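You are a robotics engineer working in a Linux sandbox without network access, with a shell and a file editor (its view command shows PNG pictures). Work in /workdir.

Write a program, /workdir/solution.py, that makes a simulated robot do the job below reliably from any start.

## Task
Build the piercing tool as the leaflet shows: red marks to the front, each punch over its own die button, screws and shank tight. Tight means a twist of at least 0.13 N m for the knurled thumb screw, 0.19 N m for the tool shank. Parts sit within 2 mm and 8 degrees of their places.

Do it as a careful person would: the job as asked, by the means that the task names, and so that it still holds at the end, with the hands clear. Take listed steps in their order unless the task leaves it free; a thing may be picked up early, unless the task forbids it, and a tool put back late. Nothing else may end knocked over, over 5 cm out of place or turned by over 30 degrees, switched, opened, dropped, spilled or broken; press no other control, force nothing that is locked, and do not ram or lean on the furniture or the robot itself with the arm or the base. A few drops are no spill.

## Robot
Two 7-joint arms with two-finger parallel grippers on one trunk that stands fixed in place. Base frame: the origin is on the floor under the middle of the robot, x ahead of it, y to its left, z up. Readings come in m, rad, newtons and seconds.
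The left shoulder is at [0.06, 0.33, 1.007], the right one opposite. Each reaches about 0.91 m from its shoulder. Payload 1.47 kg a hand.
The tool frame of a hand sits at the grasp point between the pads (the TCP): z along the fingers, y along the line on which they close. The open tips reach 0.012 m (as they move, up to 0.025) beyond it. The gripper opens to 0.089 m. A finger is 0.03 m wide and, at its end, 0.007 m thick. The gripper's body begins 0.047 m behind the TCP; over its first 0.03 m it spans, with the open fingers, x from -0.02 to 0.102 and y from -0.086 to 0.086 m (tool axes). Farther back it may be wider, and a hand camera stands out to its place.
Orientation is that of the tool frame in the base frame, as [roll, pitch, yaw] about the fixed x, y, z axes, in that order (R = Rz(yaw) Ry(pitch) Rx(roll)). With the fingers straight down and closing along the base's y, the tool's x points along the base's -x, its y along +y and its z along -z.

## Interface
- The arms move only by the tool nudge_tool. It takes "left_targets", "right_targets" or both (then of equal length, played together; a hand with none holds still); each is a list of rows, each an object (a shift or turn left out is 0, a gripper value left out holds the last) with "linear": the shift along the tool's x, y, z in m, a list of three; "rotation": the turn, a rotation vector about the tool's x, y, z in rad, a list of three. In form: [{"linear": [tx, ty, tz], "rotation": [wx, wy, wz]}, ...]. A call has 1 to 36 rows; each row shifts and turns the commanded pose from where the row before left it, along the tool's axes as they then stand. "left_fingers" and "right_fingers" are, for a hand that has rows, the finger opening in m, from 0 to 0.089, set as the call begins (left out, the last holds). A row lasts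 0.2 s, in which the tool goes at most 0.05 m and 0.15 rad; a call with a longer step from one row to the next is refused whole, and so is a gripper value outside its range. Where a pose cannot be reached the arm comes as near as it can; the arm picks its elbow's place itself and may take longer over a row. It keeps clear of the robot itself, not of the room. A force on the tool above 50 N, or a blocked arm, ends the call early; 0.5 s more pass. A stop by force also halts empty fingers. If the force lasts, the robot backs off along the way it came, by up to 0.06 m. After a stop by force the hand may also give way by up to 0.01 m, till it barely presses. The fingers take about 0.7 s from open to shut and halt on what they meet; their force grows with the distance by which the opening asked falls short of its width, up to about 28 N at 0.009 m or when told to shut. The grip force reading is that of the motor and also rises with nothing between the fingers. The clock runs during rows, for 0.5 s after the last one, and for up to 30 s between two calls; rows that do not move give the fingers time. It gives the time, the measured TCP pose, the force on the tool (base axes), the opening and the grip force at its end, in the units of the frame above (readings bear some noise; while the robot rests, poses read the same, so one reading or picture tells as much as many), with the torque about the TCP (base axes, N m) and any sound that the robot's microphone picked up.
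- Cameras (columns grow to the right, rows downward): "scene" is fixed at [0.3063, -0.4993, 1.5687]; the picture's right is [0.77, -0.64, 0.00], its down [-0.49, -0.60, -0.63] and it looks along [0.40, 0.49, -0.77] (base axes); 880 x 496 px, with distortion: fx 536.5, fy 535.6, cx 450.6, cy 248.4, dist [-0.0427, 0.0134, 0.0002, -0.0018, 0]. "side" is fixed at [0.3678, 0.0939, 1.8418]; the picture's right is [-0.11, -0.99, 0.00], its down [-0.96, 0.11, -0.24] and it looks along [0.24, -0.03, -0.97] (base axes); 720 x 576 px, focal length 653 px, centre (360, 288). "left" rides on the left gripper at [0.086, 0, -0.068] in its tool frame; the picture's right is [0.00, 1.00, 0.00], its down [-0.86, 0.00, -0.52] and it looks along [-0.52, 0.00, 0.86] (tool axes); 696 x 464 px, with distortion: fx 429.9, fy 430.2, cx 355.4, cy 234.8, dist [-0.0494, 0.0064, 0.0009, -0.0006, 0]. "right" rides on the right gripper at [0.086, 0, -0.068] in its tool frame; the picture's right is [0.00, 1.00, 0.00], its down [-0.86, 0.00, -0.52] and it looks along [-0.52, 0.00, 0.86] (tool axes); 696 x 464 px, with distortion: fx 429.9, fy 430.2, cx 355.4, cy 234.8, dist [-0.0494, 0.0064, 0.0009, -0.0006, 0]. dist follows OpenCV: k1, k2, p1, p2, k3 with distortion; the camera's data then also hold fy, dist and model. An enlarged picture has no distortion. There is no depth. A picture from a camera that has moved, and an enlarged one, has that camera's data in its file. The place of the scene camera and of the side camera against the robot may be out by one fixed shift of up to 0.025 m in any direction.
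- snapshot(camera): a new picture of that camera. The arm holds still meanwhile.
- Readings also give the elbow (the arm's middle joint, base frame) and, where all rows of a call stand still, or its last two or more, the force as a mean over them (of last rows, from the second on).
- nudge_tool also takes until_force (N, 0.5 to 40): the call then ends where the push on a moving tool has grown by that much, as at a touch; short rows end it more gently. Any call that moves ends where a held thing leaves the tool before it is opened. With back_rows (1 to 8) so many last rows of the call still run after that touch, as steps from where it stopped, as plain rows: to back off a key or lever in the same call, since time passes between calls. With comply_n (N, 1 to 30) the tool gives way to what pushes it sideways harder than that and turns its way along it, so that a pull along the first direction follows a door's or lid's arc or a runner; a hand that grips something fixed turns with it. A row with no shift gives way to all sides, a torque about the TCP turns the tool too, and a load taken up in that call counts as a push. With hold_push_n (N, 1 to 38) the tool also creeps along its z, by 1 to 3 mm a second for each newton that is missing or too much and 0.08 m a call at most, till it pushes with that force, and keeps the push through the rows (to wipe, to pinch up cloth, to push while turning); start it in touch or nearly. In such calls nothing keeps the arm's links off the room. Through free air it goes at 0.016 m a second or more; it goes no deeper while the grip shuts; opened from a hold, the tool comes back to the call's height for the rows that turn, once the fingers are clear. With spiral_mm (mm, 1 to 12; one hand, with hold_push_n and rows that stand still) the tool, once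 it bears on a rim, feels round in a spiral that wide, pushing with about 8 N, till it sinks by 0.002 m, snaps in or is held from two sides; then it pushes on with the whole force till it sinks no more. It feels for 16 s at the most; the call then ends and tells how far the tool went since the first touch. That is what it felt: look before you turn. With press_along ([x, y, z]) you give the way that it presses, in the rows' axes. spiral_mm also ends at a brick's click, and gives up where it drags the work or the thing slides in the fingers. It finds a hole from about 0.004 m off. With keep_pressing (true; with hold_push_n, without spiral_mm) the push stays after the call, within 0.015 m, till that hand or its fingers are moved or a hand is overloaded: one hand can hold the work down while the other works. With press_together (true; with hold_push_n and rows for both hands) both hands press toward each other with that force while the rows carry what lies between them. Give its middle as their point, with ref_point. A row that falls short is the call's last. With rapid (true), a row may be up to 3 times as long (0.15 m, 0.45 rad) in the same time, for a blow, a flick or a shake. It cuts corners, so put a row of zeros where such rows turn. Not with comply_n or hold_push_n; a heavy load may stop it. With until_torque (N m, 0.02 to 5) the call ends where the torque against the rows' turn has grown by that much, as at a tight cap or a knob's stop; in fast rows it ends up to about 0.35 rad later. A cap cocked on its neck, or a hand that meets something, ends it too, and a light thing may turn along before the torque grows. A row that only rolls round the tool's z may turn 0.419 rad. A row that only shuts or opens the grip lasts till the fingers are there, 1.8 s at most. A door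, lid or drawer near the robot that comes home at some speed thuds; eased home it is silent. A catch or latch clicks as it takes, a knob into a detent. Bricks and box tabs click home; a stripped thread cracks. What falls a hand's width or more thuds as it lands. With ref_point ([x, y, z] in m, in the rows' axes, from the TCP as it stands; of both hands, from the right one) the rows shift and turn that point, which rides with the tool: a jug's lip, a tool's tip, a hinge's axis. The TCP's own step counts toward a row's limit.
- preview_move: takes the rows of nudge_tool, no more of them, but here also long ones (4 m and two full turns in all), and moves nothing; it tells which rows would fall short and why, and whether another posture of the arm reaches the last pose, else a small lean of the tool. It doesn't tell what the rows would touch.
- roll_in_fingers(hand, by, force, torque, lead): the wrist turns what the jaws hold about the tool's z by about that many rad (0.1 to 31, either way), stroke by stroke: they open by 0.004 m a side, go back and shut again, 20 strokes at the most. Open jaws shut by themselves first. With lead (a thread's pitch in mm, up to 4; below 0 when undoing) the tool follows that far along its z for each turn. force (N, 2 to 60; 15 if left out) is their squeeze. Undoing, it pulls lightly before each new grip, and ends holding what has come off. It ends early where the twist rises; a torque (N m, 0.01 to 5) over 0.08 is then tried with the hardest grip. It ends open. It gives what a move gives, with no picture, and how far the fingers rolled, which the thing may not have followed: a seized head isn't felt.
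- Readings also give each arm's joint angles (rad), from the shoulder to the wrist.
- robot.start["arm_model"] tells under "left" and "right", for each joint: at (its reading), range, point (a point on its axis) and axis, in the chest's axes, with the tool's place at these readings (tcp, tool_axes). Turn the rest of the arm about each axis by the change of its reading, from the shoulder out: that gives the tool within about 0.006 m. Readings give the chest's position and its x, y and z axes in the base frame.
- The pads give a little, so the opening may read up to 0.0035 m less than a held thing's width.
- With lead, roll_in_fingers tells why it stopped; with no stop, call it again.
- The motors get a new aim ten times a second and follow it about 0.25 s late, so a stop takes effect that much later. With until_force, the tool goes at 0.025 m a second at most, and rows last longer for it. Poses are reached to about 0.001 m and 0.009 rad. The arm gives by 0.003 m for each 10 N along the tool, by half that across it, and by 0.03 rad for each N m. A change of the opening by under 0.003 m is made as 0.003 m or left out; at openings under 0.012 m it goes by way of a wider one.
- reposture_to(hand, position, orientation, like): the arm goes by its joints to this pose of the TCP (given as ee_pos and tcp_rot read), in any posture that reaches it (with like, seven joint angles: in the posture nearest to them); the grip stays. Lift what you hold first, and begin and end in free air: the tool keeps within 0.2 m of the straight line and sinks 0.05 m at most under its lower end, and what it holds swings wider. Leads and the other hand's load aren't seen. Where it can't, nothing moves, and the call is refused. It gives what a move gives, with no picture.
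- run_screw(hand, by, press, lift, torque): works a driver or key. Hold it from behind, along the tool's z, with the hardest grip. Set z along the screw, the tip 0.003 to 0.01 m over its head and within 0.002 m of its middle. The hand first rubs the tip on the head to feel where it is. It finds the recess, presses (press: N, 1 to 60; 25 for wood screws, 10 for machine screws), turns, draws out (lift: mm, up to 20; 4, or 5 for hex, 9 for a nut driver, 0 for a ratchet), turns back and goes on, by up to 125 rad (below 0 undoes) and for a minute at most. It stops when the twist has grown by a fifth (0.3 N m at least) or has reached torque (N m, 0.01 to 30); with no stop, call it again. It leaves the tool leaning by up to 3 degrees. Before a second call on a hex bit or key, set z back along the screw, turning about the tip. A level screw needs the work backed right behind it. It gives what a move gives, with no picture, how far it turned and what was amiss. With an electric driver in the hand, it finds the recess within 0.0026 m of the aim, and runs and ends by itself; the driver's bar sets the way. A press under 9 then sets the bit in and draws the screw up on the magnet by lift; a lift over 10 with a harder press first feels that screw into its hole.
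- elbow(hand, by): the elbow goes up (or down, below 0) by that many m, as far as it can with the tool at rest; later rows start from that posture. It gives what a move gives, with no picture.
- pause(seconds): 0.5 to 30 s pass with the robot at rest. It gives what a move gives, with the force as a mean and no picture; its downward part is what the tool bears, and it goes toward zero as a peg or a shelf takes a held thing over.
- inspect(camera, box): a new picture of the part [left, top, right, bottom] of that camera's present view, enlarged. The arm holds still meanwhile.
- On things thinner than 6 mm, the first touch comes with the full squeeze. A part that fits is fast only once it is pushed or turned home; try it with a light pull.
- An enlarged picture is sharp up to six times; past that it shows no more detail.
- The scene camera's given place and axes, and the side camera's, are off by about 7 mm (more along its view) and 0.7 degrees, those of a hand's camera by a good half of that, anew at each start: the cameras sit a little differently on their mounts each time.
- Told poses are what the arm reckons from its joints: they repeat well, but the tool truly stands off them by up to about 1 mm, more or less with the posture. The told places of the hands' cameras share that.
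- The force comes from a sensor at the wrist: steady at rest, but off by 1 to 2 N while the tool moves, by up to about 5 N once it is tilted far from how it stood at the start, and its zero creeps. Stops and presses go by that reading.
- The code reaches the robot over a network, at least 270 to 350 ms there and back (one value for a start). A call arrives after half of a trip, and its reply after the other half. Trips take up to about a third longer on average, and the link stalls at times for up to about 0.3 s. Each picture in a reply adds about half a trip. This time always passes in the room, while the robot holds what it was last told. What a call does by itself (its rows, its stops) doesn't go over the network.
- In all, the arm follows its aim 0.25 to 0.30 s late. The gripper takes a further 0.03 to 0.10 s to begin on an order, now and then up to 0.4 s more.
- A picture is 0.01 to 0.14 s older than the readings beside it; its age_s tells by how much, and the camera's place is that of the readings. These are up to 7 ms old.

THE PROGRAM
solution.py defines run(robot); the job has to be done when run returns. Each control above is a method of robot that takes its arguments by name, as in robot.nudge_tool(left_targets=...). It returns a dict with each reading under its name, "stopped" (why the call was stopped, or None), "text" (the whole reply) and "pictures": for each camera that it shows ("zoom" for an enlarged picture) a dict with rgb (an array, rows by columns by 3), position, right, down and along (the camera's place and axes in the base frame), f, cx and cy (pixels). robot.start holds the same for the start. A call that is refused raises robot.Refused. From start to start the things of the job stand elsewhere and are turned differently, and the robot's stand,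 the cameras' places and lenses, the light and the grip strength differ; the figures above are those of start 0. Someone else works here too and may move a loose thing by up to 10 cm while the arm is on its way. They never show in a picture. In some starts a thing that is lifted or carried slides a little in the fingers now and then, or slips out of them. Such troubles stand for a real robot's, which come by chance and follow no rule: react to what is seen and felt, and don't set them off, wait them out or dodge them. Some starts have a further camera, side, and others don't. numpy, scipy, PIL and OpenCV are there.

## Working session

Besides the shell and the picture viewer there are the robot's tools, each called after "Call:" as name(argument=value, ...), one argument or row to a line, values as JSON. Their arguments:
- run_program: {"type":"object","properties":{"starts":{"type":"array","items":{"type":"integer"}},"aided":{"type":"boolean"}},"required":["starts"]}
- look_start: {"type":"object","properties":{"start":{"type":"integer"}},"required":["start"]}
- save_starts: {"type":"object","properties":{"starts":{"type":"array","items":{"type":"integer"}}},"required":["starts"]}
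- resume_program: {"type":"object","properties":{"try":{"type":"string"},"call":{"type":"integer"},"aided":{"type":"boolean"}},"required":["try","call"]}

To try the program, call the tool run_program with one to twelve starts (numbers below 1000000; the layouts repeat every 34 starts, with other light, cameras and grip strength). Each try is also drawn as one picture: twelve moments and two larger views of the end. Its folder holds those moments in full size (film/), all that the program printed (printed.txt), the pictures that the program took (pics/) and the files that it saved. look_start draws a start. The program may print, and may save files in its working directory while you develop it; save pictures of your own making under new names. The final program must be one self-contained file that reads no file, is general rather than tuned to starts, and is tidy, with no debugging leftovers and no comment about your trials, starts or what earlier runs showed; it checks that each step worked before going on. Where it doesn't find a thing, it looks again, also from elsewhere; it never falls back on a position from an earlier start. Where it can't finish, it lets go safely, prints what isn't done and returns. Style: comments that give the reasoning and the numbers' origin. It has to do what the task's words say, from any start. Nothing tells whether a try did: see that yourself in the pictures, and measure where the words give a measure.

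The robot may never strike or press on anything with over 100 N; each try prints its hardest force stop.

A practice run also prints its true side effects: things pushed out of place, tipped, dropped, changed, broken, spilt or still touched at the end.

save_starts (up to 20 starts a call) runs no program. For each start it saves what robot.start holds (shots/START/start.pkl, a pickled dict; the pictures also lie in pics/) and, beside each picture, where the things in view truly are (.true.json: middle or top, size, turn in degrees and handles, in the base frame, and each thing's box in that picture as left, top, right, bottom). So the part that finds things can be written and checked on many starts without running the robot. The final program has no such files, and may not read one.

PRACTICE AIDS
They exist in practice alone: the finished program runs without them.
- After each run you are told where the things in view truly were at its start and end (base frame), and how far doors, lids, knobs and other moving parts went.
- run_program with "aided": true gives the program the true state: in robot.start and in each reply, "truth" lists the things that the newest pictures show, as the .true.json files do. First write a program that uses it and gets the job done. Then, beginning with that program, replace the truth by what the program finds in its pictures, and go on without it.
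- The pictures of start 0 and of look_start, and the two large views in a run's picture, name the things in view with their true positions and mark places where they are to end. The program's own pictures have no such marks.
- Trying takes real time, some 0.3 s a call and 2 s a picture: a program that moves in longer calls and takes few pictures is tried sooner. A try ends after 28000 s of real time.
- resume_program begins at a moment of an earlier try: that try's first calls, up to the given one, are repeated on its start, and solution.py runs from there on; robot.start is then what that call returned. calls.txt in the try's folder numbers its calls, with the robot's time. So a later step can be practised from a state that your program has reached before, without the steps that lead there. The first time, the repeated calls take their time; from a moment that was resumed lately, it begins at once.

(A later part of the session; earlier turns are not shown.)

```bash
cd /workdir; head -c 29000 src/h_*.py
```

```text
# ---------------------------------------------------------------- the job
# Spots (x, and y toward the arm's own side) from whose pictures each arm maps its part of the table.
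MAP_SPOTS = {'left': [(0.64, 0.38), (0.82, 0.38), (0.84, 0.10), (0.63, 0.10)],
             'right': [(0.64, 0.24), (0.82, 0.20), (0.72, 0.02)]}


def centred(in_hand, shape):
    """A part's pose in the hand once the pads have closed: between them, and upright to their line."""
    up, middle = in_hand[:3, 2], carry(in_hand, shape.middle)
    in_hand = turned_about(in_hand, middle, np.cross(up, unit(up * [1, 0, 1])))
    return shifted(in_hand, -EY * in_hand[1, 3])


class Job:
    def __init__(self, robot):
        self.robot, self.scene = robot, Scene()
        self.arms = self.left, self.right = Arm(robot, 'left'), Arm(robot, 'right')
        # arm: the one at work. held: the part that it holds, and in_hand: that part's pose in its tool frame.
        self.arm, self.held, self.in_hand = self.right, None, None
        # How much has gone wrong with the present part.
        self.troubles = 0

    # ---- getting about

    def hand_and_load(self, *gaps, slide=0.0):
        points = [hand_points(*gaps)]
        if self.held:
            points += [carry(self.in_hand, self.held.shape.skin - EZ * share * slide) for share in (0, 1)]
        return np.vstack(points)

    def travel(self, arm, goal, fingers=None):
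        """Take a hand, and what it holds, over everything to a safe height above goal."""
        other = self.right if arm is self.left else self.left
        parking = goal is arm.park
        if not other.parked and not parking:
            self.travel(other, other.park)
        # There is room under a load for it to slide down in the fingers.
        points = self.hand_and_load(arm.gap, fingers or arm.gap, slide=SLIDE)
        skyline, self.arm = self.scene.skyline(self.held), arm
        goal = shifted(goal, EZ * max(0, skyline.rise(goal, points, 12) + 12 * MM))
        arm.tidy()
        path = arm.route(goal, skyline, points)
        if path is None:
            # Sort the arm's posture out where there is room to swing, and set out from there.
            note('no route', arm.joints, fs(goal))
            roomy = pose([0.55, 0.22 * arm.side, 1.02], arm.aim[:3, :3])
            if not arm.parked:
                arm.follow(arm.route(roomy, skyline, points) or arm.path_over(roomy, skyline, points))
            arm.straighten()
            path = arm.route(goal, skyline, points)
            if path is None:
                raise Trouble(f'the {arm.name} hand has no way to get there')
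        arm.parked = False
        # A small error in the aim's turn grows with the way, so a second move may be needed.
        if not arm.follow(path, fingers=fingers) and apart(arm.tool, goal)[0] > (20 if parking else 2) * MM:
            arm.move(goal)
        if arm.stopped or apart(arm.tool, goal)[0] > (20 if parking else 4) * MM:
            raise Trouble(f'the {arm.name} hand did not get where it should ({arm.stopped})')
        arm.parked = parking

    def withdraw(self, arm, clear_of):
        """Draw an empty hand up along its pads, that far, and on till it is above everything."""
        up = EZ - arm.tool[2, 1] * arm.tool[:3, 1]
        clear = shifted(arm.aim, up * clear_of)
        high = shifted(clear, EZ * max(0, self.scene.skyline().rise(clear, hand_points(OPEN), 12) + 5 * MM))
        arm.follow(arm.path(arm.aim, clear, 0.5) + arm.path(clear, high) + [high])

    def view_from(self, arm, target, distance, swing=0, lean=31):
        """Point an empty hand's camera at target, or as near to it as the fence and the reach allow."""
        target = np.minimum(target, [np.inf, FENCE - BULGE, np.inf])
        for lean in range(lean, 80, 3):
            goal = arm.viewpoint(target, distance, swing * DEG, lean * DEG)
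            if arm.spare_reach(goal) > 20 * MM:
                break
        self.travel(arm, goal, OPEN)

    # ---- taking stock

    def overlook(self, arm, x, y):
        target = np.array([x, y, self.scene.table])
        self.view_from(arm, target, 0.38, -arm.bearing(target) / DEG, 38 if x > 0.75 else 31)
        return arm.look()

    def survey(self):
        """Map the table with both hand cameras, and find out on the way just how these are mounted."""
        scene, views, bases = self.scene, [], []
        for arm in (self.right, self.left):
            arm.straighten()
        for arm in self.arms:
            wide = [self.overlook(arm, x, y * arm.side) for x, y in MAP_SPOTS[arm.name]]
            further = [(0.72, 0), (0.72, 0.2), (0.72, -0.15)]
            while scene.base.frame is None and not scene.find_base(wide):
                if not further:
                    raise Trouble('the base was not found')
                wide.append(self.overlook(arm, *further.pop(0)))
            close = []
            for x, y, swing, lean in ((60, 0, 35, 31), (0, 25, 0, 55), (-60, 0, -30, 31), (0, -35, 0, 12)):
                target = carry(scene.base.frame, np.array([x * arm.side, y, 0]) * MM)
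                self.view_from(arm, target, 0.27, swing * arm.side, lean)
                close.append(arm.look())
            arm.trim(wide + close)
            scene.base.frame = calibrate(close + wide[-1:], scene.base.frame)
            views += wide
            bases.append(scene.base.frame)
        for arm, base in zip(self.arms, bases):
            arm.offsets['base'] = inverse(scene.base.frame) @ base
        scene.table = scene.base.frame[2, 3] - BASE_HEIGHT * MM
        scene.find_plates(views, [part for part in scene.parts if part.is_plate])
        scene.find_tray(views)
        scene.find_fixtures(views)

    def find(self, part):
        """Look for a part: first where it was last known to be, then farther and farther from there."""
        scene = self.scene
        last = (scene.base if part.frame is None else part).middle[:2]
        spots = [np.array([x, y * arm.side]) for arm in self.arms for x, y in MAP_SPOTS[arm.name] + [(0.6, 0.45)]]
        for spot in [last] + sorted(spots, key=lambda spot: np.linalg.norm(spot - last)):
            arm = min(self.arms, key=lambda arm: np.linalg.norm(spot - arm.shoulder[:2]) - 0.04 * (arm is self.arm))
            self.view_from(arm, np.r_[spot, scene.table], 0.33)
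            view = arm.look()
            note('wide', spot, view=view)
            if part.on_tray:
                scene.find_tray([view])
            suspects, closer = scene.suspects(view, part), []
            while suspects and suspects[0][0] > 0.3 and len(closer) < 6:
                here = carry(suspects[0][1], part.shape.middle)
                near = [np.linalg.norm(carry(frame, part.shape.middle) - here) < 15 * MM for _, frame in suspects]
                zoom = arm.look(carry(suspects[0][1], part.shape.hull), 20 * MM)
                closer.append(scene.rate([zoom], part, [match[1] for match in compress(suspects, near)], SEARCH[2:])[0])
                note('suspect', round(suspects[0][0], 2), round(closer[-1][0], 2), fs(closer[-1][1]), view=zoom, shape=part.shape, frame=closer[-1][1], hidden=scene.screens(part))
                suspects = list(compress(suspects, np.logical_not(near)))
            for score, frame in sorted(closer, key=lambda match: -match[0])[:2]:
                if score > 0.45 and self.make_sure(part, frame):
                    return
        part.frame = None
        raise Trouble('it was not found')

    def make_sure(self, part, frame):
        """Look at a suspect closely from three places, and tell which way up and round it lies."""
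        scene, middle, views = self.scene, carry(frame, part.shape.middle), []
        arm = min(self.arms, key=lambda arm: np.linalg.norm(middle - arm.shoulder) - 0.04 * (arm is self.arm))
        for aside, lean in ((-0.07, 31), (0.07, 31), (0, 55)):
            self.view_from(arm, middle + aside * EY, 0.25 if part.is_plate else 0.2, 0, lean)
            views.append(arm.look(carry(frame, part.shape.hull), 15 * MM))
        guesses = [frame]
        if not part.is_plate:
            guesses = [turned_about(frame, middle, flip * frame[:3, 0]) @ at_mm(yaw=roll * DEG)
                       for flip in (0, np.pi) for roll in np.arange(0, 360 / part.turns, 15)]
        score, frame = scene.rate(views, part, guesses, SEARCH[2:] + (0.2,))[0]
        for view in views: note('sure', round(score, 2), fs(frame), view=view, shape=part.shape, frame=frame, hidden=scene.screens(part))
        if score < 0.45:
            return False
        if not part.is_plate:
            # Its height is better known from what it rests on.
            rise = scene.relief(part).rise(frame, part.shape.skin, 0)
            frame = shifted(frame, EZ * rise * (abs(rise) < 2.5 * MM))
        part.fallen |= tilt_of(frame) > 30 * DEG
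        if part.on_tray and part.frame is not None and apart(frame, part.frame)[0] > 4 * MM:
            part.on_tray = False
        part.frame = frame
        return True

    # ---- taking a part

    def rise_over(self, part, tool, gap):
        """How far a hand must rise from that pose to be well clear of the part."""
        top = carry(part.frame, part.shape.hull)[:, 2].max()
        return max(top - carry(tool, hand_points(gap))[:, 2].min(), 0) + 12 * MM

    def sight(self, part, arm, slack):
        """Measure a part that should be where it was last seen, to within slack."""
        hidden = self.scene.screens(part)
        view = arm.look(carry(part.frame, part.shape.hull), 12 * MM)
        doubt = (3 * MM,) * 3 + (2 * DEG,) * 3 if part.is_plate else (
            3 * MM, 3 * MM, 0.7 * MM, 0.3 * DEG, 0.3 * DEG, 2 * DEG)
        doubt = spread_about(part.frame, part.shape.middle, doubt)
        frame = fit([view], part.shape, part.frame, SEARCH[2:] + (0.2,), doubt, hidden).frame
        score = likeness([view], part.shape, frame, hidden, 0.1)
        note('seen', ds(part.frame, frame), round(score, 2), view=view, shape=part.shape, frame=frame, hidden=hidden)
        # A part in plain view scores 0.7 to 0.9. After a search it is known to be there, however it is lit.
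        if score < (0.25 if self.troubles else 0.45) or apart(part.frame, frame)[0] > slack:
            raise Trouble('it is not where it was')
        part.frame = frame

    def reach_for(self, part, arm, tool, gap):
        """Bring the open hand to that pose in the part's frame, with two looks on the way down."""
        self.travel(arm, part.frame @ tool, OPEN)
        self.sight(part, arm, 8 * MM)
        # The pads keep their distance from a tilted part if they come down in their own plane.
        goal = part.frame @ tool
        up = EZ - goal[2, 1] * goal[:3, 1]
        rise = up / up[2] * self.rise_over(part, goal, gap)
        arm.set_fingers(gap)
        arm.move(shifted(goal, rise), 0.6)
        self.sight(part, arm, 5 * MM)
        goal = part.frame @ tool
        near = shifted(goal, 0.8 * rise)
        if arm.follow([near] + arm.path(near, goal) + [goal], until_force=8) and apart(arm.tool, goal)[0] > 3 * MM:
            raise Trouble('something is in the way of the fingers')
        note('down', ds(goal, arm.tool), arm.force, arm.stopped and arm.stopped[:20])

    def take(self, part, plan):
        arm = plan.arm
        self.reach_for(part, arm, plan.tool, plan.width + 2 * ROOM)
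        in_hand = centred(inverse(arm.tool) @ part.frame, part.shape)
        arm.set_fingers(0)
        note('shut', arm.force, arm.gap)
        if abs(arm.gap - plan.width) > 2.5 * MM:
            raise Trouble('the fingers did not close on it as they should')
        arm.load, self.held, self.in_hand, part.on_tray = arm.gap, part, in_hand, False
        if arm.lift(25 * MM, until_force=25):
            raise Trouble('it is caught on something')

    def let_go(self, arm, frame):
        """Open the fingers a little, leaving the part at frame, and draw the hand up."""
        part, width = self.held, arm.load
        arm.load, self.held, part.frame = None, None, frame
        # Openings under 12 mm would go by way of a wider one.
        arm.set_fingers(max(width + 2 * RELEASE, 13 * MM))
        self.withdraw(arm, self.rise_over(part, arm.tool, width))

    def measure_held(self, arm, view):
        """Find the held part in a picture. It may have slid down between the pads, or swung about them."""
        part, hidden = self.held, self.scene.screens(self.held)
        was = view.tool @ self.in_hand
        pinch = carry(view.tool, EZ * (tip_reach(arm.gap) - 4 * MM))
        doubt = spread_in(self.in_hand, (1 * MM, 0.5 * MM, 1 * MM, 0.3 * DEG, 2 * DEG, 0.5 * DEG))

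        def merit(found):
            """A change has to show plainly, all the more if it is not straight down."""
            shift = carry(found.frame, part.shape.middle) - carry(was, part.shape.middle)
            changed_ = np.linalg.norm(shift) > 1.7 * MM or apart(was, found.frame)[1] > 3 * DEG
            return found.support - 0.07 * changed_ - min(40 * np.hypot(*shift[:2]), 0.1)
        starts = [(slide, 0, SEARCH[4:]) for slide in np.arange(0, SLIDE + 3 * MM, 3 * MM)]
        starts += product((0, 6 * MM, 12 * MM), np.array([0, -7, 7, -15, 15]) * DEG, [SEARCH[1:]])
        found = max((fit([view], part.shape, shifted(turned_about(was, pinch, swing * view.tool[:3, 1]), -EZ * slide),
                         blurs + (0.2,), doubt, hidden) for slide, swing, blurs in starts), key=merit)
        note('held', ds(was, found.frame), round(found.support, 2), view=view, shape=part.shape, frame=found.frame, hidden=hidden)
        if found.support < 0.3:
            raise Trouble('it cannot be made out between the fingers')
        part.frame, self.in_hand = found.frame, inverse(view.tool) @ found.frame

    # ---- moving it to a better place

    def set_down(self, part, plan):
        arm, place = plan.arm, plan.place.frame
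        self.travel(arm, place @ inverse(self.in_hand))
        with suppress(Trouble):
            self.measure_held(arm, arm.look(carry(arm.tool @ self.in_hand, part.shape.hull), 25 * MM))
        goal = place @ inverse(self.in_hand)
        arm.move(shifted(goal, EZ * 30 * MM), 0.6)
        end = plan.drop if plan.drop > 0.5 * MM else -5 * MM
        heights = [*np.arange(26, 8, -4) * MM, *np.arange(8 * MM, end, -MM), end, end]
        arm.follow([shifted(goal, EZ * height) for height in heights], until_force=10)
        rest = arm.tool @ self.in_hand
        note('set down', ds(place, rest), arm.force, arm.stopped and arm.stopped[:20])
        self.let_go(arm, shifted(rest, EZ * (place[2, 3] - rest[2, 3])))
        if rest[2, 3] > place[2, 3] + plan.drop + 4 * MM:
            raise Trouble('it came to rest on something')

    def push(self, part, plan):
        arm = plan.arm
        self.reach_for(part, arm, plan.tool, plan.gap)
        start = inverse(plan.way[0]) @ part.frame @ plan.tool
        path = [step for one, other in zip(plan.way, plan.way[1:]) for step in arm.path(one @ start, other @ start)]
        arm.follow(path + path[-1:], until_force=25)
        note('pushed', arm.force, arm.stopped)
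        part.frame = arm.tool @ inverse(plan.tool)
        # Back off before rising, so that the tips do not lift its edge.
        arm.move(shifted(arm.aim, 0.5 * (plan.way[-2] @ start - plan.way[-1] @ start)[:3, 3]), until_force=10)
        self.withdraw(arm, self.rise_over(part, arm.tool, plan.gap))
        self.find(part)

    # ---- putting it in

    def line_up(self, part, plan):
        """Measure the held part and its guide in one picture; returns where its place then is."""
        arm, (goal, guide, entry, _) = plan.arm, plan.place
        mouth = carry(shifted(goal, EZ * entry), part.shape.hull * [1, 1, 0])
        view = arm.look(np.vstack([carry(arm.tool @ self.in_hand, part.shape.hull), mouth]),
                        (50 if part.is_plate else 22) * MM)
        self.measure_held(arm, view)
        if np.any(apart(self.in_hand, inverse(plan.tool)) > (4 * MM, 5 * DEG)):
            raise Trouble('it has moved in the fingers')
        # What this picture does not tell is left as the arm has seen it before.
        doubt = (1 * MM, 1 * MM, 0.5 * MM, 1e-4, 1e-4, 0.3 * DEG)
        found = fit([view], guide.shape, guide.frame @ arm.offsets.setdefault(guide.name, pose()),
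                    SEARCH[3:] + (0.2,), doubt, self.scene.solids(guide))
        if found.support > 0.4:
            arm.offsets[guide.name] = inverse(guide.frame) @ found.frame
        note('guide', ds(guide.frame, found.frame), round(found.support, 2), view=view, shape=guide.shape, frame=found.frame, hidden=self.scene.solids(guide))
        return guide.frame @ arm.offsets[guide.name] @ inverse(guide.frame) @ goal

    def insert(self, part, plan):
        arm, entry, relief = plan.arm, plan.place.entry, self.scene.relief(part)

        def height():
            return (arm.tool @ self.in_hand)[2, 3] - goal[2, 3]

        def hover(offset=pose()):
            tool = shifted(goal @ offset, EZ * (entry + 3 * MM)) @ inverse(self.in_hand)
            arm.settle(tool, carry(self.in_hand, part.leading), 0.3 * MM,
                       lambda aside: relief.rise(aside, self.hand_and_load(arm.gap), 2) < 0)
        self.travel(arm, shifted(plan.place.frame, EZ * entry) @ inverse(self.in_hand))
        goal = self.line_up(part, plan)
        arm.move(shifted(goal, EZ * (entry + 10 * MM)) @ inverse(self.in_hand), 0.6)
        # The chamfers catch within about 1 mm. If two measured tries fail, try in a ring round
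        # the spot; a profile that has fallen is tried a little turned, too.
        offsets = [at_mm(yaw=yaw * DEG) for yaw in (6, -6, 12, -12, 18, -18) if part.fallen and part.turns < ROUND]
        offsets += [pose(turn(bearing * DEG * EZ) @ EX * 1.4 * MM) for bearing in range(0, 360, 60)]
        for offset in [None, None] + offsets:
            if offset is None:
                hover()
                goal = self.line_up(part, plan)
                miss = carry(arm.tool @ self.in_hand, part.leading) - carry(goal, part.leading)
                note('miss', ds(goal, arm.tool @ self.in_hand))
                if np.hypot(*miss[:, :2].T).max() > 0.45 * MM:
                    hover()
            else:
                hover(offset)
            # Slowly where it may meet something: at the mouth and at the bottom.
            end, heights = plan.drop if plan.drop > 0.5 * MM else -2 * MM, [height()]
            while heights[-1] > end:
                slow = heights[-1] > entry - 3 * MM or heights[-1] < end + 6 * MM
                heights.append(max(end, heights[-1] - (1.3 if slow else 4) * MM))
            arm.follow([shifted(arm.aim, EZ * (h - heights[0])) for h in heights[1:] + [end]], until_force=12)
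            note('went to', ds(goal, arm.tool @ self.in_hand), arm.force, arm.stopped and arm.stopped[:20])
            if height() < max(plan.drop + 2 * MM, entry - 8 * MM):
                break
            arm.lift(entry + 3 * MM - height())
        else:
            raise Trouble('it does not go in')
        self.let_go(arm, plan.place.frame)

    def height_of(self, part, arm, heights):
        """Which of these heights above its frame a picture shows a part at, more exactly; None if at none."""
        hidden = self.scene.screens(part)
        view = arm.look(carry(part.frame, part.shape.hull), 15 * MM + max(heights) / 3)
        doubt = (0.7 * MM, 0.7 * MM, 2 * MM, 0.3 * DEG, 0.3 * DEG, DEG)
        fits = [fit([view], part.shape, shifted(part.frame, EZ * height), SEARCH[3:] + (0.2,), doubt, hidden)
                for height in heights]
        # A picture from above tells heights poorly, so another than the expected one has to show plainly.
        found = max(fits, key=lambda found: found.support + 0.1 * (found is fits[0]))
        shift, score = (found.frame - part.frame)[:3, 3], likeness([view], part.shape, found.frame, hidden, 0.1)
        note('placed', ds(part.frame, found.frame), round(score, 2), [round(f.support, 2) for f in fits[:5]], view=view, shape=part.shape, frame=found.frame, hidden=hidden)
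        return shift[2] if score > 0.4 and np.hypot(*shift[:2]) < 2.5 * MM else None

    def check_seated(self, part, arm):
        height = self.height_of(part, arm, np.arange(0, part.entry, 4 * MM))
        if height is None or height > 2.5 * MM:
            raise Trouble('it is not seen in its seat')

    def tighten(self, part):
        """Run a threaded part down in strokes, till the wrist feels more than the twist asked for."""
        seat = shifted(self.scene.seat_of(part).frame, -EZ * part.thread)
        stroke = Planner(self.arms, self.scene, part).stroke(seat)
        arm, gap, firm = stroke.arm, stroke.width + 2 * ROOM, 0
        note('strokes', stroke.cost, arm.name, stroke.angle / DEG, np.arcsin(stroke.tool[2, 0]) / DEG, stroke.tool[:3, 3] * 1e3)
        part.frame = pose(part.frame[:3, 3], seat[:3, :3])
        self.reach_for(part, arm, stroke.tool, gap)

        def swing(start, end, pace=1.0):
            """Poses between two angles, clockwise from the start of a stroke."""
            angles = start + (end - start) * np.r_[eased(abs(end - start) / 0.145 / pace), 1]
            return [pose(part.frame[:3, 3], turn(-angle * EZ) @ seat[:3, :3]) @ stroke.tool for angle in angles]
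        # The threads are about five turns long.
        for count in range(int(8 * 2 * np.pi / stroke.angle)):
            arm.set_fingers(0)
            if abs(arm.gap - stroke.width) > 2.5 * MM:
                raise Trouble('the fingers did not close on it as they should')
            if firm == 2:
                # A stop by torque swings the hand back, so the last stroke has none, and lets go while it turns.
                arm.follow(swing(0, 0.85 * LAST_STROKE, 0.6))
                note('last stroke', arm.force, arm.torque)
                arm.follow(swing(0.85 * LAST_STROKE, LAST_STROKE, 0.3), fingers=gap)
                return self.withdraw(arm, self.rise_over(part, arm.tool, gap))
            stop = arm.follow(swing(0, stroke.angle), until_torque=1.08 * part.twist)
            angle = np.pi / 2 - wrap(yaw_of(arm.tool @ inverse(seat @ stroke.tool)) + np.pi / 2)
            # The pull that ends on letting go shows where the axis truly is: the arm gives 0.15 mm for each newton.
            pull = arm.force
            arm.set_fingers(gap)
            note('stroke %d turned %.0f' % (count, angle / DEG), pull - arm.force, part.frame[:3, 3] * 1e3, stop and stop[:50])
            part.frame = shifted(part.frame, (pull - arm.force) * [0.07 * MM, 0.07 * MM, 0])
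            arm.follow(swing(angle, 0))
            if stop or count % 3 == 2:
                part.frame = shifted(part.frame, EZ * (self.height_of(part, arm, [0]) or 0))
                part.frame[2, 3] = max(part.frame[2, 3], seat[2, 3])
                arm.follow(swing(0, 0))
            # It is tight if it is right down and two strokes in a row have met the twist.
            firm = firm + 1 if 'torque' in (stop or '') and part.frame[2, 3] < seat[2, 3] + 2.5 * MM else 0
        raise Trouble('it does not get tight')

    # ---- the whole

    def plan(self, part, regrip=False):
        held = self.held and Grip(inverse(self.in_hand), self.arm.load, np.zeros(ROUND))
        return Planner(self.arms, self.scene, part, held).next_move(regrip)

    def advance(self, part):
        """Make the next move with a part."""
        if not part.seated:
            # A grip that has failed twice is changed.
            plan = self.plan(part, regrip=self.troubles % 3 == 2)
            note(part.name, desc(plan, part))
            if isinstance(plan, Push):
                return self.push(part, plan)
            if not self.held:
                self.take(part, plan)
            if plan.place.guide is None:
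                return self.set_down(part, plan)
            self.insert(part, plan)
            if plan.place.guide.name != part.guide:
                return
            self.check_seated(part, plan.arm)
            part.seated = True
        if part.twist:
            self.tighten(part)
        part.done = True

    def take_stock(self, part):
        """After trouble: see whether the part is still in the hand, and else where it is."""
        arm = self.arm
        if self.held:
            part.frame, arm.load = arm.tool @ self.in_hand, None
            arm.set_fingers(0)
            if arm.gap > 5 * MM:
                arm.load = arm.gap
                return
            self.held = None
        if not arm.parked:
            arm.set_fingers(max(arm.gap + 2 * RELEASE, 13 * MM))
            self.withdraw(arm, 30 * MM)
        self.find(part)
        part.seated = self.scene.is_seated(part)
        if part.seated:
            seat = self.scene.seat_of(part).frame
            part.frame = shifted(seat, EZ * np.clip(part.frame[2, 3] - seat[2, 3], -part.thread, 0))

    def fit_part(self, part):
        self.troubles, unsure = 0, part.frame is None
        for _ in range(16):
            try:
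                if unsure:
                    self.take_stock(part)
                unsure = False
                self.advance(part)
            except (Trouble, self.robot.Refused) as trouble:
                print(f'{part.name}: {trouble}')
                note('TROUBLE', part.name, trouble)
                self.troubles, unsure = self.troubles + 1, True
            if part.done or self.troubles > 7:
                break
        return part.done

    def stand_clear(self):
        """Put down what is still held and take the hands away."""
        if self.held:
            with suppress(Trouble, self.robot.Refused):
                plan = self.plan(self.held, regrip=True)
                (self.insert if plan.place.guide else self.set_down)(self.held, plan)
        with suppress(Trouble, self.robot.Refused):
            self.travel(self.arm, self.arm.park)


def run(robot):
    job = Job(robot)
    try:
        job.survey()
        # Each step rests on those before it, so the first that fails ends the work.
        all(job.fit_part(part) for part in job.scene.parts)
    except (Trouble, robot.Refused) as trouble:
        print(f'Stopped: {trouble}')
    job.stand_clear()
    undone = [part.name for part in job.scene.parts if not part.done]
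    print('Not done: ' + ', '.join(undone) if undone else 'The piercing tool is built.')
```

```bash
cd /workdir; cat dev/h.py dev/e5.py dev/e8.py dev/state.sh dev/build.sh; cat dev/dry.py; cat dev/common.py; nproc; free -g
```

```text
# ---- development harness
import pickle,time,base64,zlib,traceback
np.set_printoptions(precision=2,suppress=True,linewidth=200)
def fs(f): return 'None' if f is None else '%s yaw %.2f tilt %.2f'%(np.round(f[:3,3]*1e3,1),yaw_of(f)/DEG,tilt_of(f)/DEG)
def ds(a,b):
    d=difference(a,b); return '%s %s'%(np.round(d[:3]*1e3,2),np.round(d[3:]/DEG,2))
def desc(c,part):
    if c is None: return 'none'
    g=c.tool; take=part.frame@g; push=isinstance(c,Push); goal=c.way[-1] if push else c.place.frame; put=goal@g; w=c.gap if push else c.width
    return '%s %.1f %s az%.0f l%.0f at %s w%.0f d%.1f spare %.0f %.0f tw %.0f %.0f to %s y%.0f'%('PUSH' if push else '',c.cost,c.arm.name[0],np.arctan2(g[0,1],-g[1,1])/DEG,np.arcsin(g[2,0])/DEG,np.round((g@[0,0,tip_reach(w),1])[:3]*1e3).astype(int),w*1e3,0 if push else c.drop*1e3,c.arm.spare_reach(take)*1e3,c.arm.spare_reach(put)*1e3,c.arm.twist(take)/DEG,c.arm.twist(put)/DEG,np.round(goal[:3,3]*1e3).astype(int),wrap(yaw_of(goal)/DEG+90,360))
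class Proxy:
    def __init__(s,robot,n=0): s.r=robot; s.n=n; s.start=robot.start; s.Refused=robot.Refused; s.last=robot.start; s.truth={}
    def __getattr__(s,k):
        f=getattr(s.r,k)
        def call(**kw):
            s.n+=1; r=f(**kw); s.last=r
            h=kw.get('hand') or ('left' if 'left_targets' in kw else 'right' if 'right_targets' in kw else None)
            if h:
                t=' | '.join(l for l in r['text'].split('\n') if not l.startswith(('left_','right_','time','chest','truth')) and 'joints allow' not in l)[:260]
                print(s.n,r['time'],k[:5],h[0],len(kw.get(h+'_targets',[])),{a:b for a,b in kw.items() if not a.endswith('targets') and a not in('position','orientation','like','hand')},np.round(np.array(r[h+'_ee_pos'])*1e3,1),np.array(r[h+'_joint angles']),'F',np.array(r[h+'_wrist_force']),'T',np.array(r[h+'_ft_torque']),'gap',r[h+'_finger_gap'],t,file=TRACE,flush=True)
            for t in r.get('truth') or []: s.truth[t['name']]=t
            return r
        return call
DEV={}; TRACE=open('trace.txt','w')
LOG=open('log.txt','w')
def note(*a,view=None,shape=None,frame=None,hidden=()):
    r=DEV['r']; print(r.n,*a,file=LOG,flush=True)
    if view is not None:
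        im=view.rgb[...,::-1].astype(np.uint8).copy()
        if shape is not None:
            pts,ac,f,w,_=measure_edges(view,shape,frame,0.3*MM,list(hidden)+view.fingers)
            for p,ww in zip(view.project(pts),w):
                cv2.circle(im,(int(p[0]*16),int(p[1]*16)),16,(0,int(255*min(1,ww*2)),int(255*max(0,1-ww*2))),-1,cv2.LINE_AA,4)
        cv2.putText(im,'%d %s'%(r.n,a[0]),(4,18),0,0.6,(0,255,255),2)
        cv2.imwrite('n%04d_%s.jpg'%(r.n,a[0].split()[0]),im)
def snapshot_state(job):
    st={'things':{n:{k:v for k,v in vars(t).items() if k not in ('shape','grips','side_grips','thread','name','seat','guide','entry','drop','turns','twist','leading')} for n,t in job.scene.things.items()},
        'scene':{k:v for k,v in vars(job.scene).items() if k not in('things','parts','base')},
        'arms':[{k:v for k,v in vars(a).items() if k not in('robot','wide_view')} for a in job.arms],
        'pics':[{'f':a.wide_view.focal[0],'fy':a.wide_view.focal[1],'cx':a.wide_view.centre[0]+.5,'cy':a.wide_view.centre[1]+.5,'dist':a.wide_view.lens} for a in job.arms],
        'job':{k:v for k,v in vars(job).items() if k not in('robot','scene','arms','left','right','held','arm')},'arm':job.arm.name,
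        'held':job.held and job.held.name,'n':job.robot.n}
    pickle.dump(st,open('state_%04d.pkl'%job.robot.n,'wb'))
def make_job(robot):
    if 'STATE' not in globals():
        DEV['r']=Proxy(robot); return Job(DEV['r'])
    st=pickle.loads(zlib.decompress(base64.b64decode(STATE))); r=DEV['r']=Proxy(robot,st['n'])
    job=Job.__new__(Job); job.robot=r; job.scene=Scene(); vars(job.scene).update(st['scene']); vars(job).update(st['job'])
    for n,d in st['things'].items(): vars(job.scene.things[n]).update(d)
    job.arms=[]
    for d,p in zip(st['arms'],st['pics']):
        a=Arm.__new__(Arm); a.bias=np.zeros(6); a.load=None; a.offsets={}; vars(a).update(d); a.robot=r; p['rgb']=np.zeros((a.size[1],a.size[0],3)); a.wide_view=View(p,a.tool,a.mount,a.gap); job.arms.append(a)
    job.left,job.right=job.arms; job.arm=job.left if st.get('arm')=='left' else job.right; job.troubles=0; job.held=job.scene.things.get(st['held']); return job
_look=Arm.look
VIEWS=[]
def look(self,*a,**k):
    v=_look(self,*a,**k)
    VIEWS.append(dict(n=self.robot.n,arm=self.name,tool=v.tool,mount=self.mount.copy(),told=self.told_mount,gap=v.gap,in_hand=DEV['job'].in_hand if 'job' in DEV else None,held=DEV['job'].held and DEV['job'].held.name,focal=v.focal,centre=v.centre,lens=v.lens,
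        things={n:None if t.frame is None else t.frame.copy() for n,t in DEV['job'].scene.things.items()} if 'job' in DEV else None))
    return v
Arm.look=look
def guarded(body):
    def run(robot):
        job=DEV['job']=make_job(robot)
        try: body(job)
        except Exception: note(traceback.format_exc()); print(traceback.format_exc()[-600:])
        pickle.dump(VIEWS,open('views.pkl','wb')); note('END')
    return run
@guarded
def run(job):
    if job.scene.base.frame is None:
        job.survey()
        for th in job.scene.things.values():
            if th.name not in TRAY_PLACES: note(th.name,fs(th.frame))
        for a in job.arms: note(a.name,ds(a.told_mount,a.mount))
    for part in job.scene.parts:
        if part.done: continue
        snapshot_state(job)
        if not job.fit_part(part): break
    snapshot_state(job); job.stand_clear(); print('undone',[p.name for p in job.scene.parts if not p.done][:2])
@guarded
def run(job):
    sc=job.scene; arm=job.left; r=job.robot
    def up(by=0.3):
        t=r.last['time']; q=arm.joints; e=r.last['left_elbow']; was=arm.tool
        rep=r.elbow(hand='left',by=by); arm.read(rep)
        note('elbow',q,e,'->',arm.joints,rep['left_elbow'],'dt %.1f'%(rep['time']-t),ds(was,arm.tool),'|'.join(l for l in rep['text'].split('\n') if not l.startswith(('left_','right_','time','chest','truth')))[:300])
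    b=sc.base.frame
    job.travel(arm,shifted(b@pose(EZ*0.15,leaning(50*DEG,45*DEG)),0)); up(); up()
    job.travel(arm,shifted(b@pose(EZ*0.15,leaning(10*DEG,45*DEG)),0)); up()
    job.travel(arm,shifted(b@pose(EZ*0.15,leaning(68*DEG,20*DEG)),0)); up(); up(0.01)
    top=b@at_mm(-78,0,100)
    for depth in (16,7):
        g=grips(14,0,(depth,),leans=(20,))[0]
        at=lambda a: top@at_mm(yaw=130*DEG-a)@g.tool
        job.travel(arm,at(0),0.022); arm.move(at(0),until_force=8)
        def load(): return np.r_[arm.force,(arm.torque+np.cross(arm.tool[:3,3]-top[:3,3],arm.force))[2]]
        def one(tag,angles,shut=True,**o):
            if shut: arm.set_fingers(0)
            stop=arm.follow([at(a) for a in angles],**o); h=load(); ff=r.last['left_finger_force']
            ang=np.pi/2-wrap(yaw_of(arm.tool@inverse(at(0)))+np.pi/2)
            arm.follow([arm.aim]); h2=load()
            arm.set_fingers(0.022); f=load()
            note(depth,tag,o,'ang %.0f'%(ang/DEG),'twist %.3f later %.3f'%((h-f)[3],(h2-f)[3]),(h-f)[:3],ff,stop and stop[:60])
            arm.follow([at(a) for a in ang*(1-np.r_[eased(abs(ang)/0.145),1])])
        A=50*DEG; e=A*np.r_[eased(A/0.145),1]; lin=np.arange(1,7)*0.145; slow=np.arange(1,13)*0.03
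        for k in range(2):
            one('eased',e); one('lin',lin); one('slow',slow); one('tiny',np.arange(1,13)*0.01)
        for t in (0.08,0.11,0.14,0.17): one('stop',e,until_torque=t)
        if depth==16:
            for t in (0.02,0.04,0.06): one('free',e,False,until_torque=t)
        arm.lift(0.04)
#!/bin/bash
# usage: state.sh RUN N  -> dev/st.py
cd /workdir; python3 -c "
import sys,zlib,base64
print('STATE=',base64.b64encode(zlib.compress(open('$1/state_%04d.pkl'%$2,'rb').read())))" > dev/st.py
#!/bin/bash
# usage: build.sh [extra files]; concatenates the sources into solution.py
cd /workdir; cat src/[a-z]_*.py "$@" > solution.py; python3 -m py_compile solution.py && rm -rf __pycache__; date
"""Kinematic dry run of the whole job on the true layouts: no vision, arm by least joint motion."""
exec(open('/workdir/dev/common.py').read())
def truth(s):
    T={}
    for f in glob.glob(f'/workdir/shots/{s}/pics/*.true.json'):
        for t in json.load(open(f))['things']: T.setdefault(t['name'],t)
    return T
def true_scene(sc,s):
    T=truth(s); b=T['round die button']; ref=load_job('runs/028_start1',33).scene
    sc.table=0.7392; sc.base.frame=ref.base.frame; sc.things['leaflet'].frame=ref.things['leaflet'].frame
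    tray=pose(b['centre'],turn(EZ*b['yaw']*DEG))@at_mm(75,109,0); tray[2,3]=0.7632; sc.things['tray'].frame=tray
    for p in sc.parts:
        if not p.is_plate: p.frame=sc.tray_place(p).frame
    lev=lambda t,z: pose([*t['centre'][:2],z],turn(EZ*t['yaw']*DEG))
    sc.things['rack'].frame=lev(T['packing plate'],sc.table)@at_mm(y=128); sc.things['stand'].frame=lev(T['backing plate'],sc.table)
    for p in sc.parts:
        if p.is_plate:
            t=T[p.name]; rel=sc.relief(); best=None
            for a in range(0,360,5):
                f=pose(np.array(t['centre'])-EZ*0.0008,turn(t['tilt']*DEG*turn(a*DEG*EZ)@EX)@turn(EZ*t['yaw']*DEG))@pose(-p.shape.middle)
                r=rel.rise(f,p.shape.skin,0)
                if best is None or r<best[0]: best=r,f
            p.frame=best[1]
class Fake:
    Refused=KeyError
    def __init__(s,start): s.start=start; s.q={}; s.cmd={}; s.gap={'left':OPEN,'right':OPEN}; s.n=0; s.t=0; s.ymax=np.zeros(2); s.calls={}; s.bad=[]
    def bind(s,job):
        s.job=job; s.arm={a.name:a for a in job.arms}
        for a in job.arms: s.q[a.name]=a.joints; s.cmd[a.name]=a.kinematics(a.joints)[0]
    def reply(s,k,dt):
        s.n+=1; s.t+=dt+0.9; s.calls[k]=s.calls.get(k,0)+1; r={'stopped':None}
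        for h,a in s.arm.items():
            t=a.kinematics(s.q[h])[0]
            r.update({h+'_ee_pos':t[:3,3],h+'_tcp_rot':Rotation.from_matrix(t[:3,:3]).as_euler('xyz'),h+'_wrist_force':np.zeros(3),h+'_ft_torque':np.zeros(3),h+'_finger_gap':s.gap[h],h+'_joint angles':s.q[h]})
        return r
    def ik(s,h,goal,shares,q=None,damp=1e-3):
        a=s.arm[h]; q=s.q[h] if q is None else q
        for share in shares:
            t,J,p=a.kinematics(q); m=np.r_[goal[:3,3]-t[:3,3],turn_vector(goal[:3,:3]@t[:3,:3].T)]
            q=np.clip(q+share*J.T@np.linalg.solve(J@J.T+damp*np.eye(6),m),*a.ranges)
        s.q[h]=q; s.ymax=np.maximum(s.ymax,p[3:5,1]); return np.abs(m).max()
    def nudge_tool(s,**k):
        h='left' if 'left_targets' in k else 'right'; rows=k[h+'_targets']
        if h+'_fingers' in k: s.gap[h]=k[h+'_fingers'] or s.width
        for r in rows:
            assert np.linalg.norm(r['linear'])<=0.05 and np.linalg.norm(r['rotation'])<=0.15,r
            s.cmd[h]=s.cmd[h]@pose(r['linear'],turn(r['rotation'])); m=s.ik(h,s.cmd[h],(0.2,0.4,0.7,1,1,1),damp=5e-4)
        m=s.ik(h,s.cmd[h],(1,)*8)
        if m>1e-3: s.bad.append((s.n,h,round(m,4)))
        return s.reply('nudge',0.2*len(rows))
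    def elbow(s,hand,by):
        a=s.arm[hand]; z=lambda q:a.kinematics(q)[2][3,2]
        for _ in range(200):
            q=s.q[hand]; n=np.linalg.svd(a.kinematics(q)[1])[2][-1]*0.03; best=max((q+n,q-n),key=z)
            if z(best)<z(q)+1e-4: break
            s.ik(hand,s.cmd[hand],(1,1),best)
        return s.reply('elbow',0.5)
    def reposture_to(s,hand,position,orientation,like):
        s.cmd[hand]=pose(position,Rotation.from_euler('xyz',orientation).as_matrix()); s.ik(hand,s.cmd[hand],(0.3,)*6+(1,)*6,np.array(like,float))
        return s.reply('reposture',4)
def dry(s,verbose=False):
    ref=load_job('runs/028_start1',33)
    r=Fake(pickle.load(open(f'/workdir/shots/{s}/start.pkl','rb'))); job=Job(r); r.bind(job); sc=job.scene; true_scene(sc,s)
    for a in job.arms: a.read(r.reply('x',0)); a.aim=a.tool; a.straighten()
    out=[]
    def note(*a,**k):
        if a[0] in('no route','TROUBLE') or verbose and a[0] in sc.things or a[0] in sc.things and (float(a[1].split()[1 if 'PUSH' in a[1] else 0])>6): out.append(' '.join(map(str,a))[:150])
    globals()['note']=note
    job.sight=lambda *a:None; job.line_up=lambda part,plan:plan.place.frame; job.measure_held=lambda *a:None; job.height_of=lambda *a:0.0
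    Arm.look=lambda *a,**k:None
    take=job.take
    def take2(part,plan): r.width=plan.width; take(part,plan)
    job.take=take2
    def find(part):
        arm=min(job.arms,key=lambda arm:np.linalg.norm(part.middle-arm.shoulder)-0.04*(arm is job.arm))
        job.view_from(arm,np.r_[part.middle[:2],sc.table],0.33)
        for aside,lean in ((-0.07,31),(0.07,31),(0,55)): job.view_from(arm,part.middle+aside*EY,0.25 if part.is_plate else 0.2,0,lean)
    job.find=find
    def tighten(part):
        seat=shifted(sc.seat_of(part).frame,-EZ*part.thread); st=Planner(job.arms,sc,part).stroke(seat); arm=st.arm; part.frame=seat
        job.reach_for(part,arm,st.tool,st.width+2*ROOM); q0=arm.joints
        for k in range(12):
            for a,b in ((0,st.angle),(st.angle,0)): arm.follow([pose(seat[:3,3],turn(-x*EZ)@seat[:3,:3])@st.tool for x in a+(b-a)*eased(st.angle/0.145)])
        if verbose: out.append('stroke %s %.0f %s %s'%(arm.name,st.angle/DEG,q0,arm.joints))
        job.withdraw(arm,0.03)
    job.tighten=tighten
    for part in sc.parts:
        if FIND: find(part)
        if not job.fit_part(part): break
        if FIND: find(part)
    job.stand_clear()
    print(s,'done' if all(p.done for p in sc.parts) else 'FAILED','t %.0f'%r.t,r.calls,'ymax',r.ymax,r.bad[:4]); print(*['    '+o for o in out[:40 if verbose else 12]],sep='\n',flush=True)
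FIND='find' in sys.argv
if __name__=='__main__':
    for s in sys.argv[1:]:
        if s.isdigit(): dry(int(s),'v' in sys.argv)
import sys,glob,pickle,json,os,time
src=''.join(open(f).read() for f in sorted(glob.glob('/workdir/src/[a-z]_*.py')))
exec(compile(src,'solution_src','exec'))
sys.path.insert(0,'/workdir/dev')
from mont import mont
np.set_printoptions(precision=3,suppress=True,linewidth=160)
def campose(p):
    u,_,vt=np.linalg.svd(np.stack([p['right'],p['down'],p['along']],1)); return pose(p['position'],u@vt)
def draw(view,items,scale=1):
    im=view.rgb[...,::-1].astype(np.uint8).copy()
    if scale!=1: im=cv2.resize(im,None,fx=scale,fy=scale,interpolation=cv2.INTER_CUBIC)
    for it in items:
        shape,frame=it[:2]; hid=it[2] if len(it)>2 else ()
        pts,ac,f,w,_=measure_edges(view,shape,frame,0.4*MM,list(hid)+(view.fingers if shape is not PADS else []))
        if len(pts)==0: continue
        for p,ww in zip(view.project(pts),w):
            q=((p+0.5)*scale-0.5)*16
            cv2.circle(im,(int(q[0]),int(q[1])),14,(0,int(255*min(1,ww*2)),int(255*max(0,1-ww*2))),-1,cv2.LINE_AA,4)
    return im
def loadpics(run):
    out=[]
    for f in sorted(glob.glob(run+'/pics/*.png')):
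        p=json.load(open(f[:-4]+'.json')); p['rgb']=cv2.imread(f)[...,::-1].copy(); p['file']=os.path.basename(f); out.append(p)
    return out
def asview(d):
    v=View.__new__(View); v.__dict__.update(d); return v
def rectify(v,frame,xr,yr,ppm=4,grid=10,gamma=1):
    xs=np.arange(xr[0],xr[1],1/ppm); ys=np.arange(yr[1],yr[0],-1/ppm)
    X,Y=np.meshgrid(xs,ys); P=carry(frame,np.stack([X,Y,0*X],-1)*MM)
    im=(255*(sample(v.rgb,v.project(P))/255)**gamma)[...,::-1].astype(np.uint8).copy(); o=im.copy()
    for x in range(int(np.ceil(xr[0]/grid))*grid,int(xr[1]),grid):
        u=int((x-xr[0])*ppm); cv2.line(o,(u,0),(u,9999),(0,255,255) if x else (0,0,255),1)
    for y in range(int(np.ceil(yr[0]/grid))*grid,int(yr[1]),grid):
        u=int((yr[1]-y)*ppm); cv2.line(o,(0,u),(9999,u),(0,255,255) if y else (0,0,255),1)
    im=cv2.addWeighted(im,0.78,o,0.22,0)
    for x in range(int(np.ceil(xr[0]/grid/2))*grid*2,int(xr[1]),2*grid): cv2.putText(im,str(x),(int((x-xr[0])*ppm),12),0,0.4,(0,0,255),1)
    for y in range(int(np.ceil(yr[0]/grid/2))*grid*2,int(yr[1]),2*grid): cv2.putText(im,str(y),(0,int((yr[1]-y)*ppm)),0,0.4,(0,0,255),1)
    return im
def loadlog(run):
    log,truth=pickle.load(open(run+'/log.pkl','rb')); out=[]; mounts={}
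    for name,tag,d in log:
        v=asview(d); v.rgb=v.rgb.astype(np.float32); v.tone=np.log(cv2.GaussianBlur(v.rgb,(0,0),0.8)+25); v.fingers=[q.moved(v.tool) for q in finger_solids(v.gap)]
        v.told=v.mount.copy(); v.mount=mounts.setdefault(name,v.mount.copy()); v.arm=name; v.tag=tag; out.append(v)
    return out,truth
def fs(f): return '%s yaw %.2f tilt %.2f'%(np.round(f[:3,3]*1e3,1),yaw_of(f)/DEG,tilt_of(f)/DEG)
def ds(a,b):
    d=inverse(a)@b; return '%s %s'%(np.round(d[:3,3]*1e3,2),np.round(turn_vector(d[:3,:3])/DEG,2))
def load_job(run,n):
    g=dict(globals()); import io,builtins,base64,zlib
    h=open('/workdir/dev/h.py').read().replace("open('trace.txt','w')","sys.stdout").replace("open('log.txt','w')","sys.stdout")
    exec(compile(h,'h','exec'),globals())
    globals()['STATE']=base64.b64encode(zlib.compress(open(f'{run}/state_{n:04d}.pkl','rb').read()))
    class R: start={}; Refused=Exception
    return make_job(R())
def loadviews(run):
    """Views of a harness run by call number, with .things (frames known at that time)."""
    vs=pickle.load(open(run+'/views.pkl','rb')); files=sorted(glob.glob(run+'/pics/*.png'),key=lambda f:int(os.path.basename(f).split('_')[0]))
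    files=[f for f in files if not os.path.basename(f).startswith('000')][-len(vs):]
    class L(dict):
        def __getitem__(s,n):
            d,f=dict.__getitem__(s,n); p=json.load(open(f[:-4]+'.json')); p['rgb']=cv2.imread(f)[...,::-1].copy()
            v=View(p,d['tool'],d['mount'],d['gap']); v.things=d['things']; v.arm=d['arm']; assert abs(v.focal[0]-d['focal'][0])<1,(f,n); return v
    return L({d['n']:(d,f) for d,f in zip(vs,files)})
2
               total        used        free      shared  buff/cache   available
Mem:               3           0           3           0           0           3
Swap:              0           0           0
```

View /workdir/start0/pics/000_side.png

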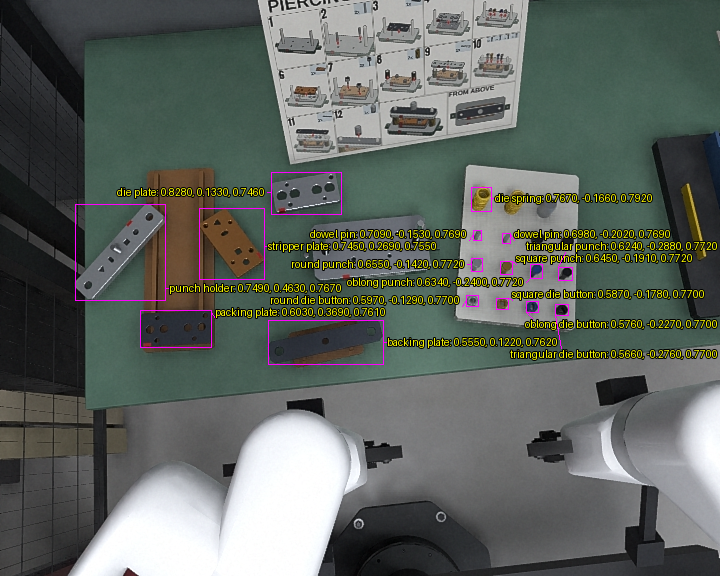

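```bash
cd /workdir; (OMP_NUM_THREADS=1 timeout 1500 python3 dev/dry.py 0 2 4 5 6 7 8 9 10 11 12 13 14 15 16 > /tmp/dry1.txt 2>&1 &) ; grep -n "button\|placed" runs/028_start3/log.txt | head -30; grep -n "button\|placed" runs/028_start1/log.txt | head -12; head -c 600 shots/1/pics/000_side.true.json; ls runs/028_start3/pics | head -5; ls runs/028_start3/pics/*.true.json | wc -l
```

```text
24:52 placed [-0.27 -0.21 -0.71] [ 0.06 -0.09 -0.01] 0.84 [np.float64(0.8), np.float64(0.72), np.float64(0.47)]
36:73 placed [-0.64  0.41 -0.46] [-0.05 -0.1  -0.  ] 0.75 [np.float64(0.71), np.float64(0.59), np.float64(0.47)]
69:134 placed [0.39 0.32 0.  ] [0.02 0.04 0.16] 0.92 [np.float64(0.88), np.float64(0.8), np.float64(0.06), np.float64(0.07), np.float64(0.07)]
101:209 placed [0.21 0.61 0.78] [-0.04  0.05 -0.43] 0.65 [np.float64(0.39), np.float64(0.16), np.float64(0.12), np.float64(0.07), np.float64(0.07)]
102:209 round die button  4.1 r az130 l40 at [-5  6 16] w17 d8.3 spare 322 103 tw -25 -14 to [711  73 767] y0
113:227 placed [-0.21  0.27 -0.31] [-0.01 -0.01 -0.  ] 0.0 [np.float64(0.84), np.float64(0.42), np.float64(0.5), np.float64(0.54)]
114:227 TROUBLE round die button it is not seen in its seat
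125:246 TROUBLE round die button no hand can get at it
134:258 TROUBLE round die button the left hand has no way to get there
146:276 square die button  4.0 r az90 l35 at [ 0  9 15] w17 d8.3 spare 324 84 tw 36 43 to [711  50 767] y0
158:302 placed [-0.52  0.27 -0.23] [-0.01 -0.02  0.01] 0.0 [np.float64(0.79), np.float64(0.45), np.float64(0.36), np.float64(0.38)]
159:302 TROUBLE square die button it is not seen in its seat
168:318 TROUBLE square die button no hand can get at it
178:334 oblong die button  1.8 l az50 l30 at [ 6  7 14] w17 d8.3 spare 88 112 tw -4 19 to [711  10 767] y0
189:353 placed [-0.29  0.17 -0.03] [-0.01 -0.01 -0.05] 0.75 [np.float64(0.54), np.float64(0.56), np.float64(0.38), np.float64(0.29)]
190:353 triangular die button  4.2 l az50 l40 at [ 5  6 16] w17 d8.6 spare 81 130 tw -9 21 to [711 -13 767] y0
201:375 placed [ 0.03  0.49 -0.22] [-0.02  0.   -0.  ] 0.0 [np.float64(0.58), np.float64(0.44), np.float64(0.47), np.float64(0.4)]
202:375 TROUBLE triangular die button it is not seen in its seat
213:391 TROUBLE triangular die button no hand can get at it
224:407 TROUBLE triangular die button no hand can get at it
254:457 placed [ 0.48  1.34 -0.24] [0.04 0.05 0.01] 0.83 [np.float64(0.79), np.float64(0.28), np.float64(0.07), np.float64(0.08)]
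266:477 placed [-0.25  0.15 -0.73] [-0.04 -0.04  0.  ] 0.81 [np.float64(0.58), np.float64(0.46), np.float64(0.32), np.float64(0.38), np.float64(0.31)]
274:497 placed [-0.09  0.38 -0.58] [-0.05 -0.02 -0.02] 0.77 [np.float64(0.53)]
278:511 placed [-0.13  0.28 -0.7 ] [-0.03 -0.02 -0.03] 0.78 [np.float64(0.59)]
282:525 placed [-0.12  0.26 -0.59] [-0.03 -0.02 -0.01] 0.79 [np.float64(0.56)]
286:539 placed [-0.25  0.26 -0.12] [-0.03 -0.03 -0.02] 0.77 [np.float64(0.54)]
290:553 placed [-0.2   0.18 -0.46] [-0.02 -0.03 -0.02] 0.81 [np.float64(0.52)]
294:567 placed [-0.51  0.17 -0.4 ] [-0.03 -0.07 -0.02] 0.79 [np.float64(0.51)]
298:581 placed [-0.41  0.15 -0.46] [-0.01 -0.06  0.02] 0.79 [np.float64(0.58)]
302:595 placed [-0.32  0.09  0.29] [-0.03 -0.03 -0.02] 0.79 [np.float64(0.56)]
24:57 placed [-0.18 -0.04 -0.89] [-0.01 -0.    0.01] 0.77 [np.float64(0.72), np.float64(0.5), np.float64(0.48)]
36:77 placed [ 0.27  0.77 -0.04] [-0.11  0.04  0.  ] 0.7 [np.float64(0.69), np.float64(0.27), np.float64(0.26)]
58:113 placed [ 0.71  0.57 -0.48] [0.03 0.06 0.09] 0.86 [np.float64(0.82), np.float64(0.82), np.float64(0.18), np.float64(0.18), np.float64(0.18)]
70:140 placed [ 0.91  0.3  -0.32] [ 0.03 -0.01 -0.04] 0.88 [np.float64(0.78), np.float64(0.78), np.float64(0.25), np.float64(0.21), np.float64(0.17)]
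71:140 round die button  4.3 r az130 l45 at [-5  6 17] w17 d8.3 spare 321 114 tw -40 -16 to [711  73 767] y-0
82:160 placed [0.02 0.22 7.83] [-0.01  0.   -0.05] 0.8 [np.float64(0.48), np.float64(0.61), np.float64(0.69), np.float64(0.62)]
83:160 TROUBLE round die button it is not seen in its seat
94:177 TROUBLE round die button no hand can get at it
107:197 TROUBLE round die button no hand can get at it
119:215 TROUBLE round die button no hand can get at it
131:233 TROUBLE round die button no hand can get at it
140:249 TROUBLE round die button the left hand has no way to get there
{"time_s": 0.0, "things": [{"name": "packing plate", "centre": [0.606, 0.338, 0.761], "size": [0.116, 0.056, 0.006], "yaw": -82.0, "tilt": 0, "foot_top_z": [0.758, 0.764], "box": [184, 318, 259, 376]}, {"name": "die plate", "centre": [0.716, 0.183, 0.751], "size": [0.116, 0.056, 0.013], "yaw": -15.0, "tilt": 11, "foot_top_z": [0.74, 0.763], "box": [276, 229, 309, 296]}, {"name": "stripper plate", "centre": [0.692, 0.391, 0.764], "size": [0.116, 0.056, 0.012], "yaw": 72.0, "tilt": 0, "foot_top_z": [0.758, 0.77], "box": [143, 291, 214, 325]}, {"name": "punch holder", "centre": [0.86, 0.43, 0.773000_left.json
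000_left.png
000_right.json
000_right.png
000_scene.json
0ls: cannot access 'runs/028_start3/pics/*.true.json': No such file or directory
```

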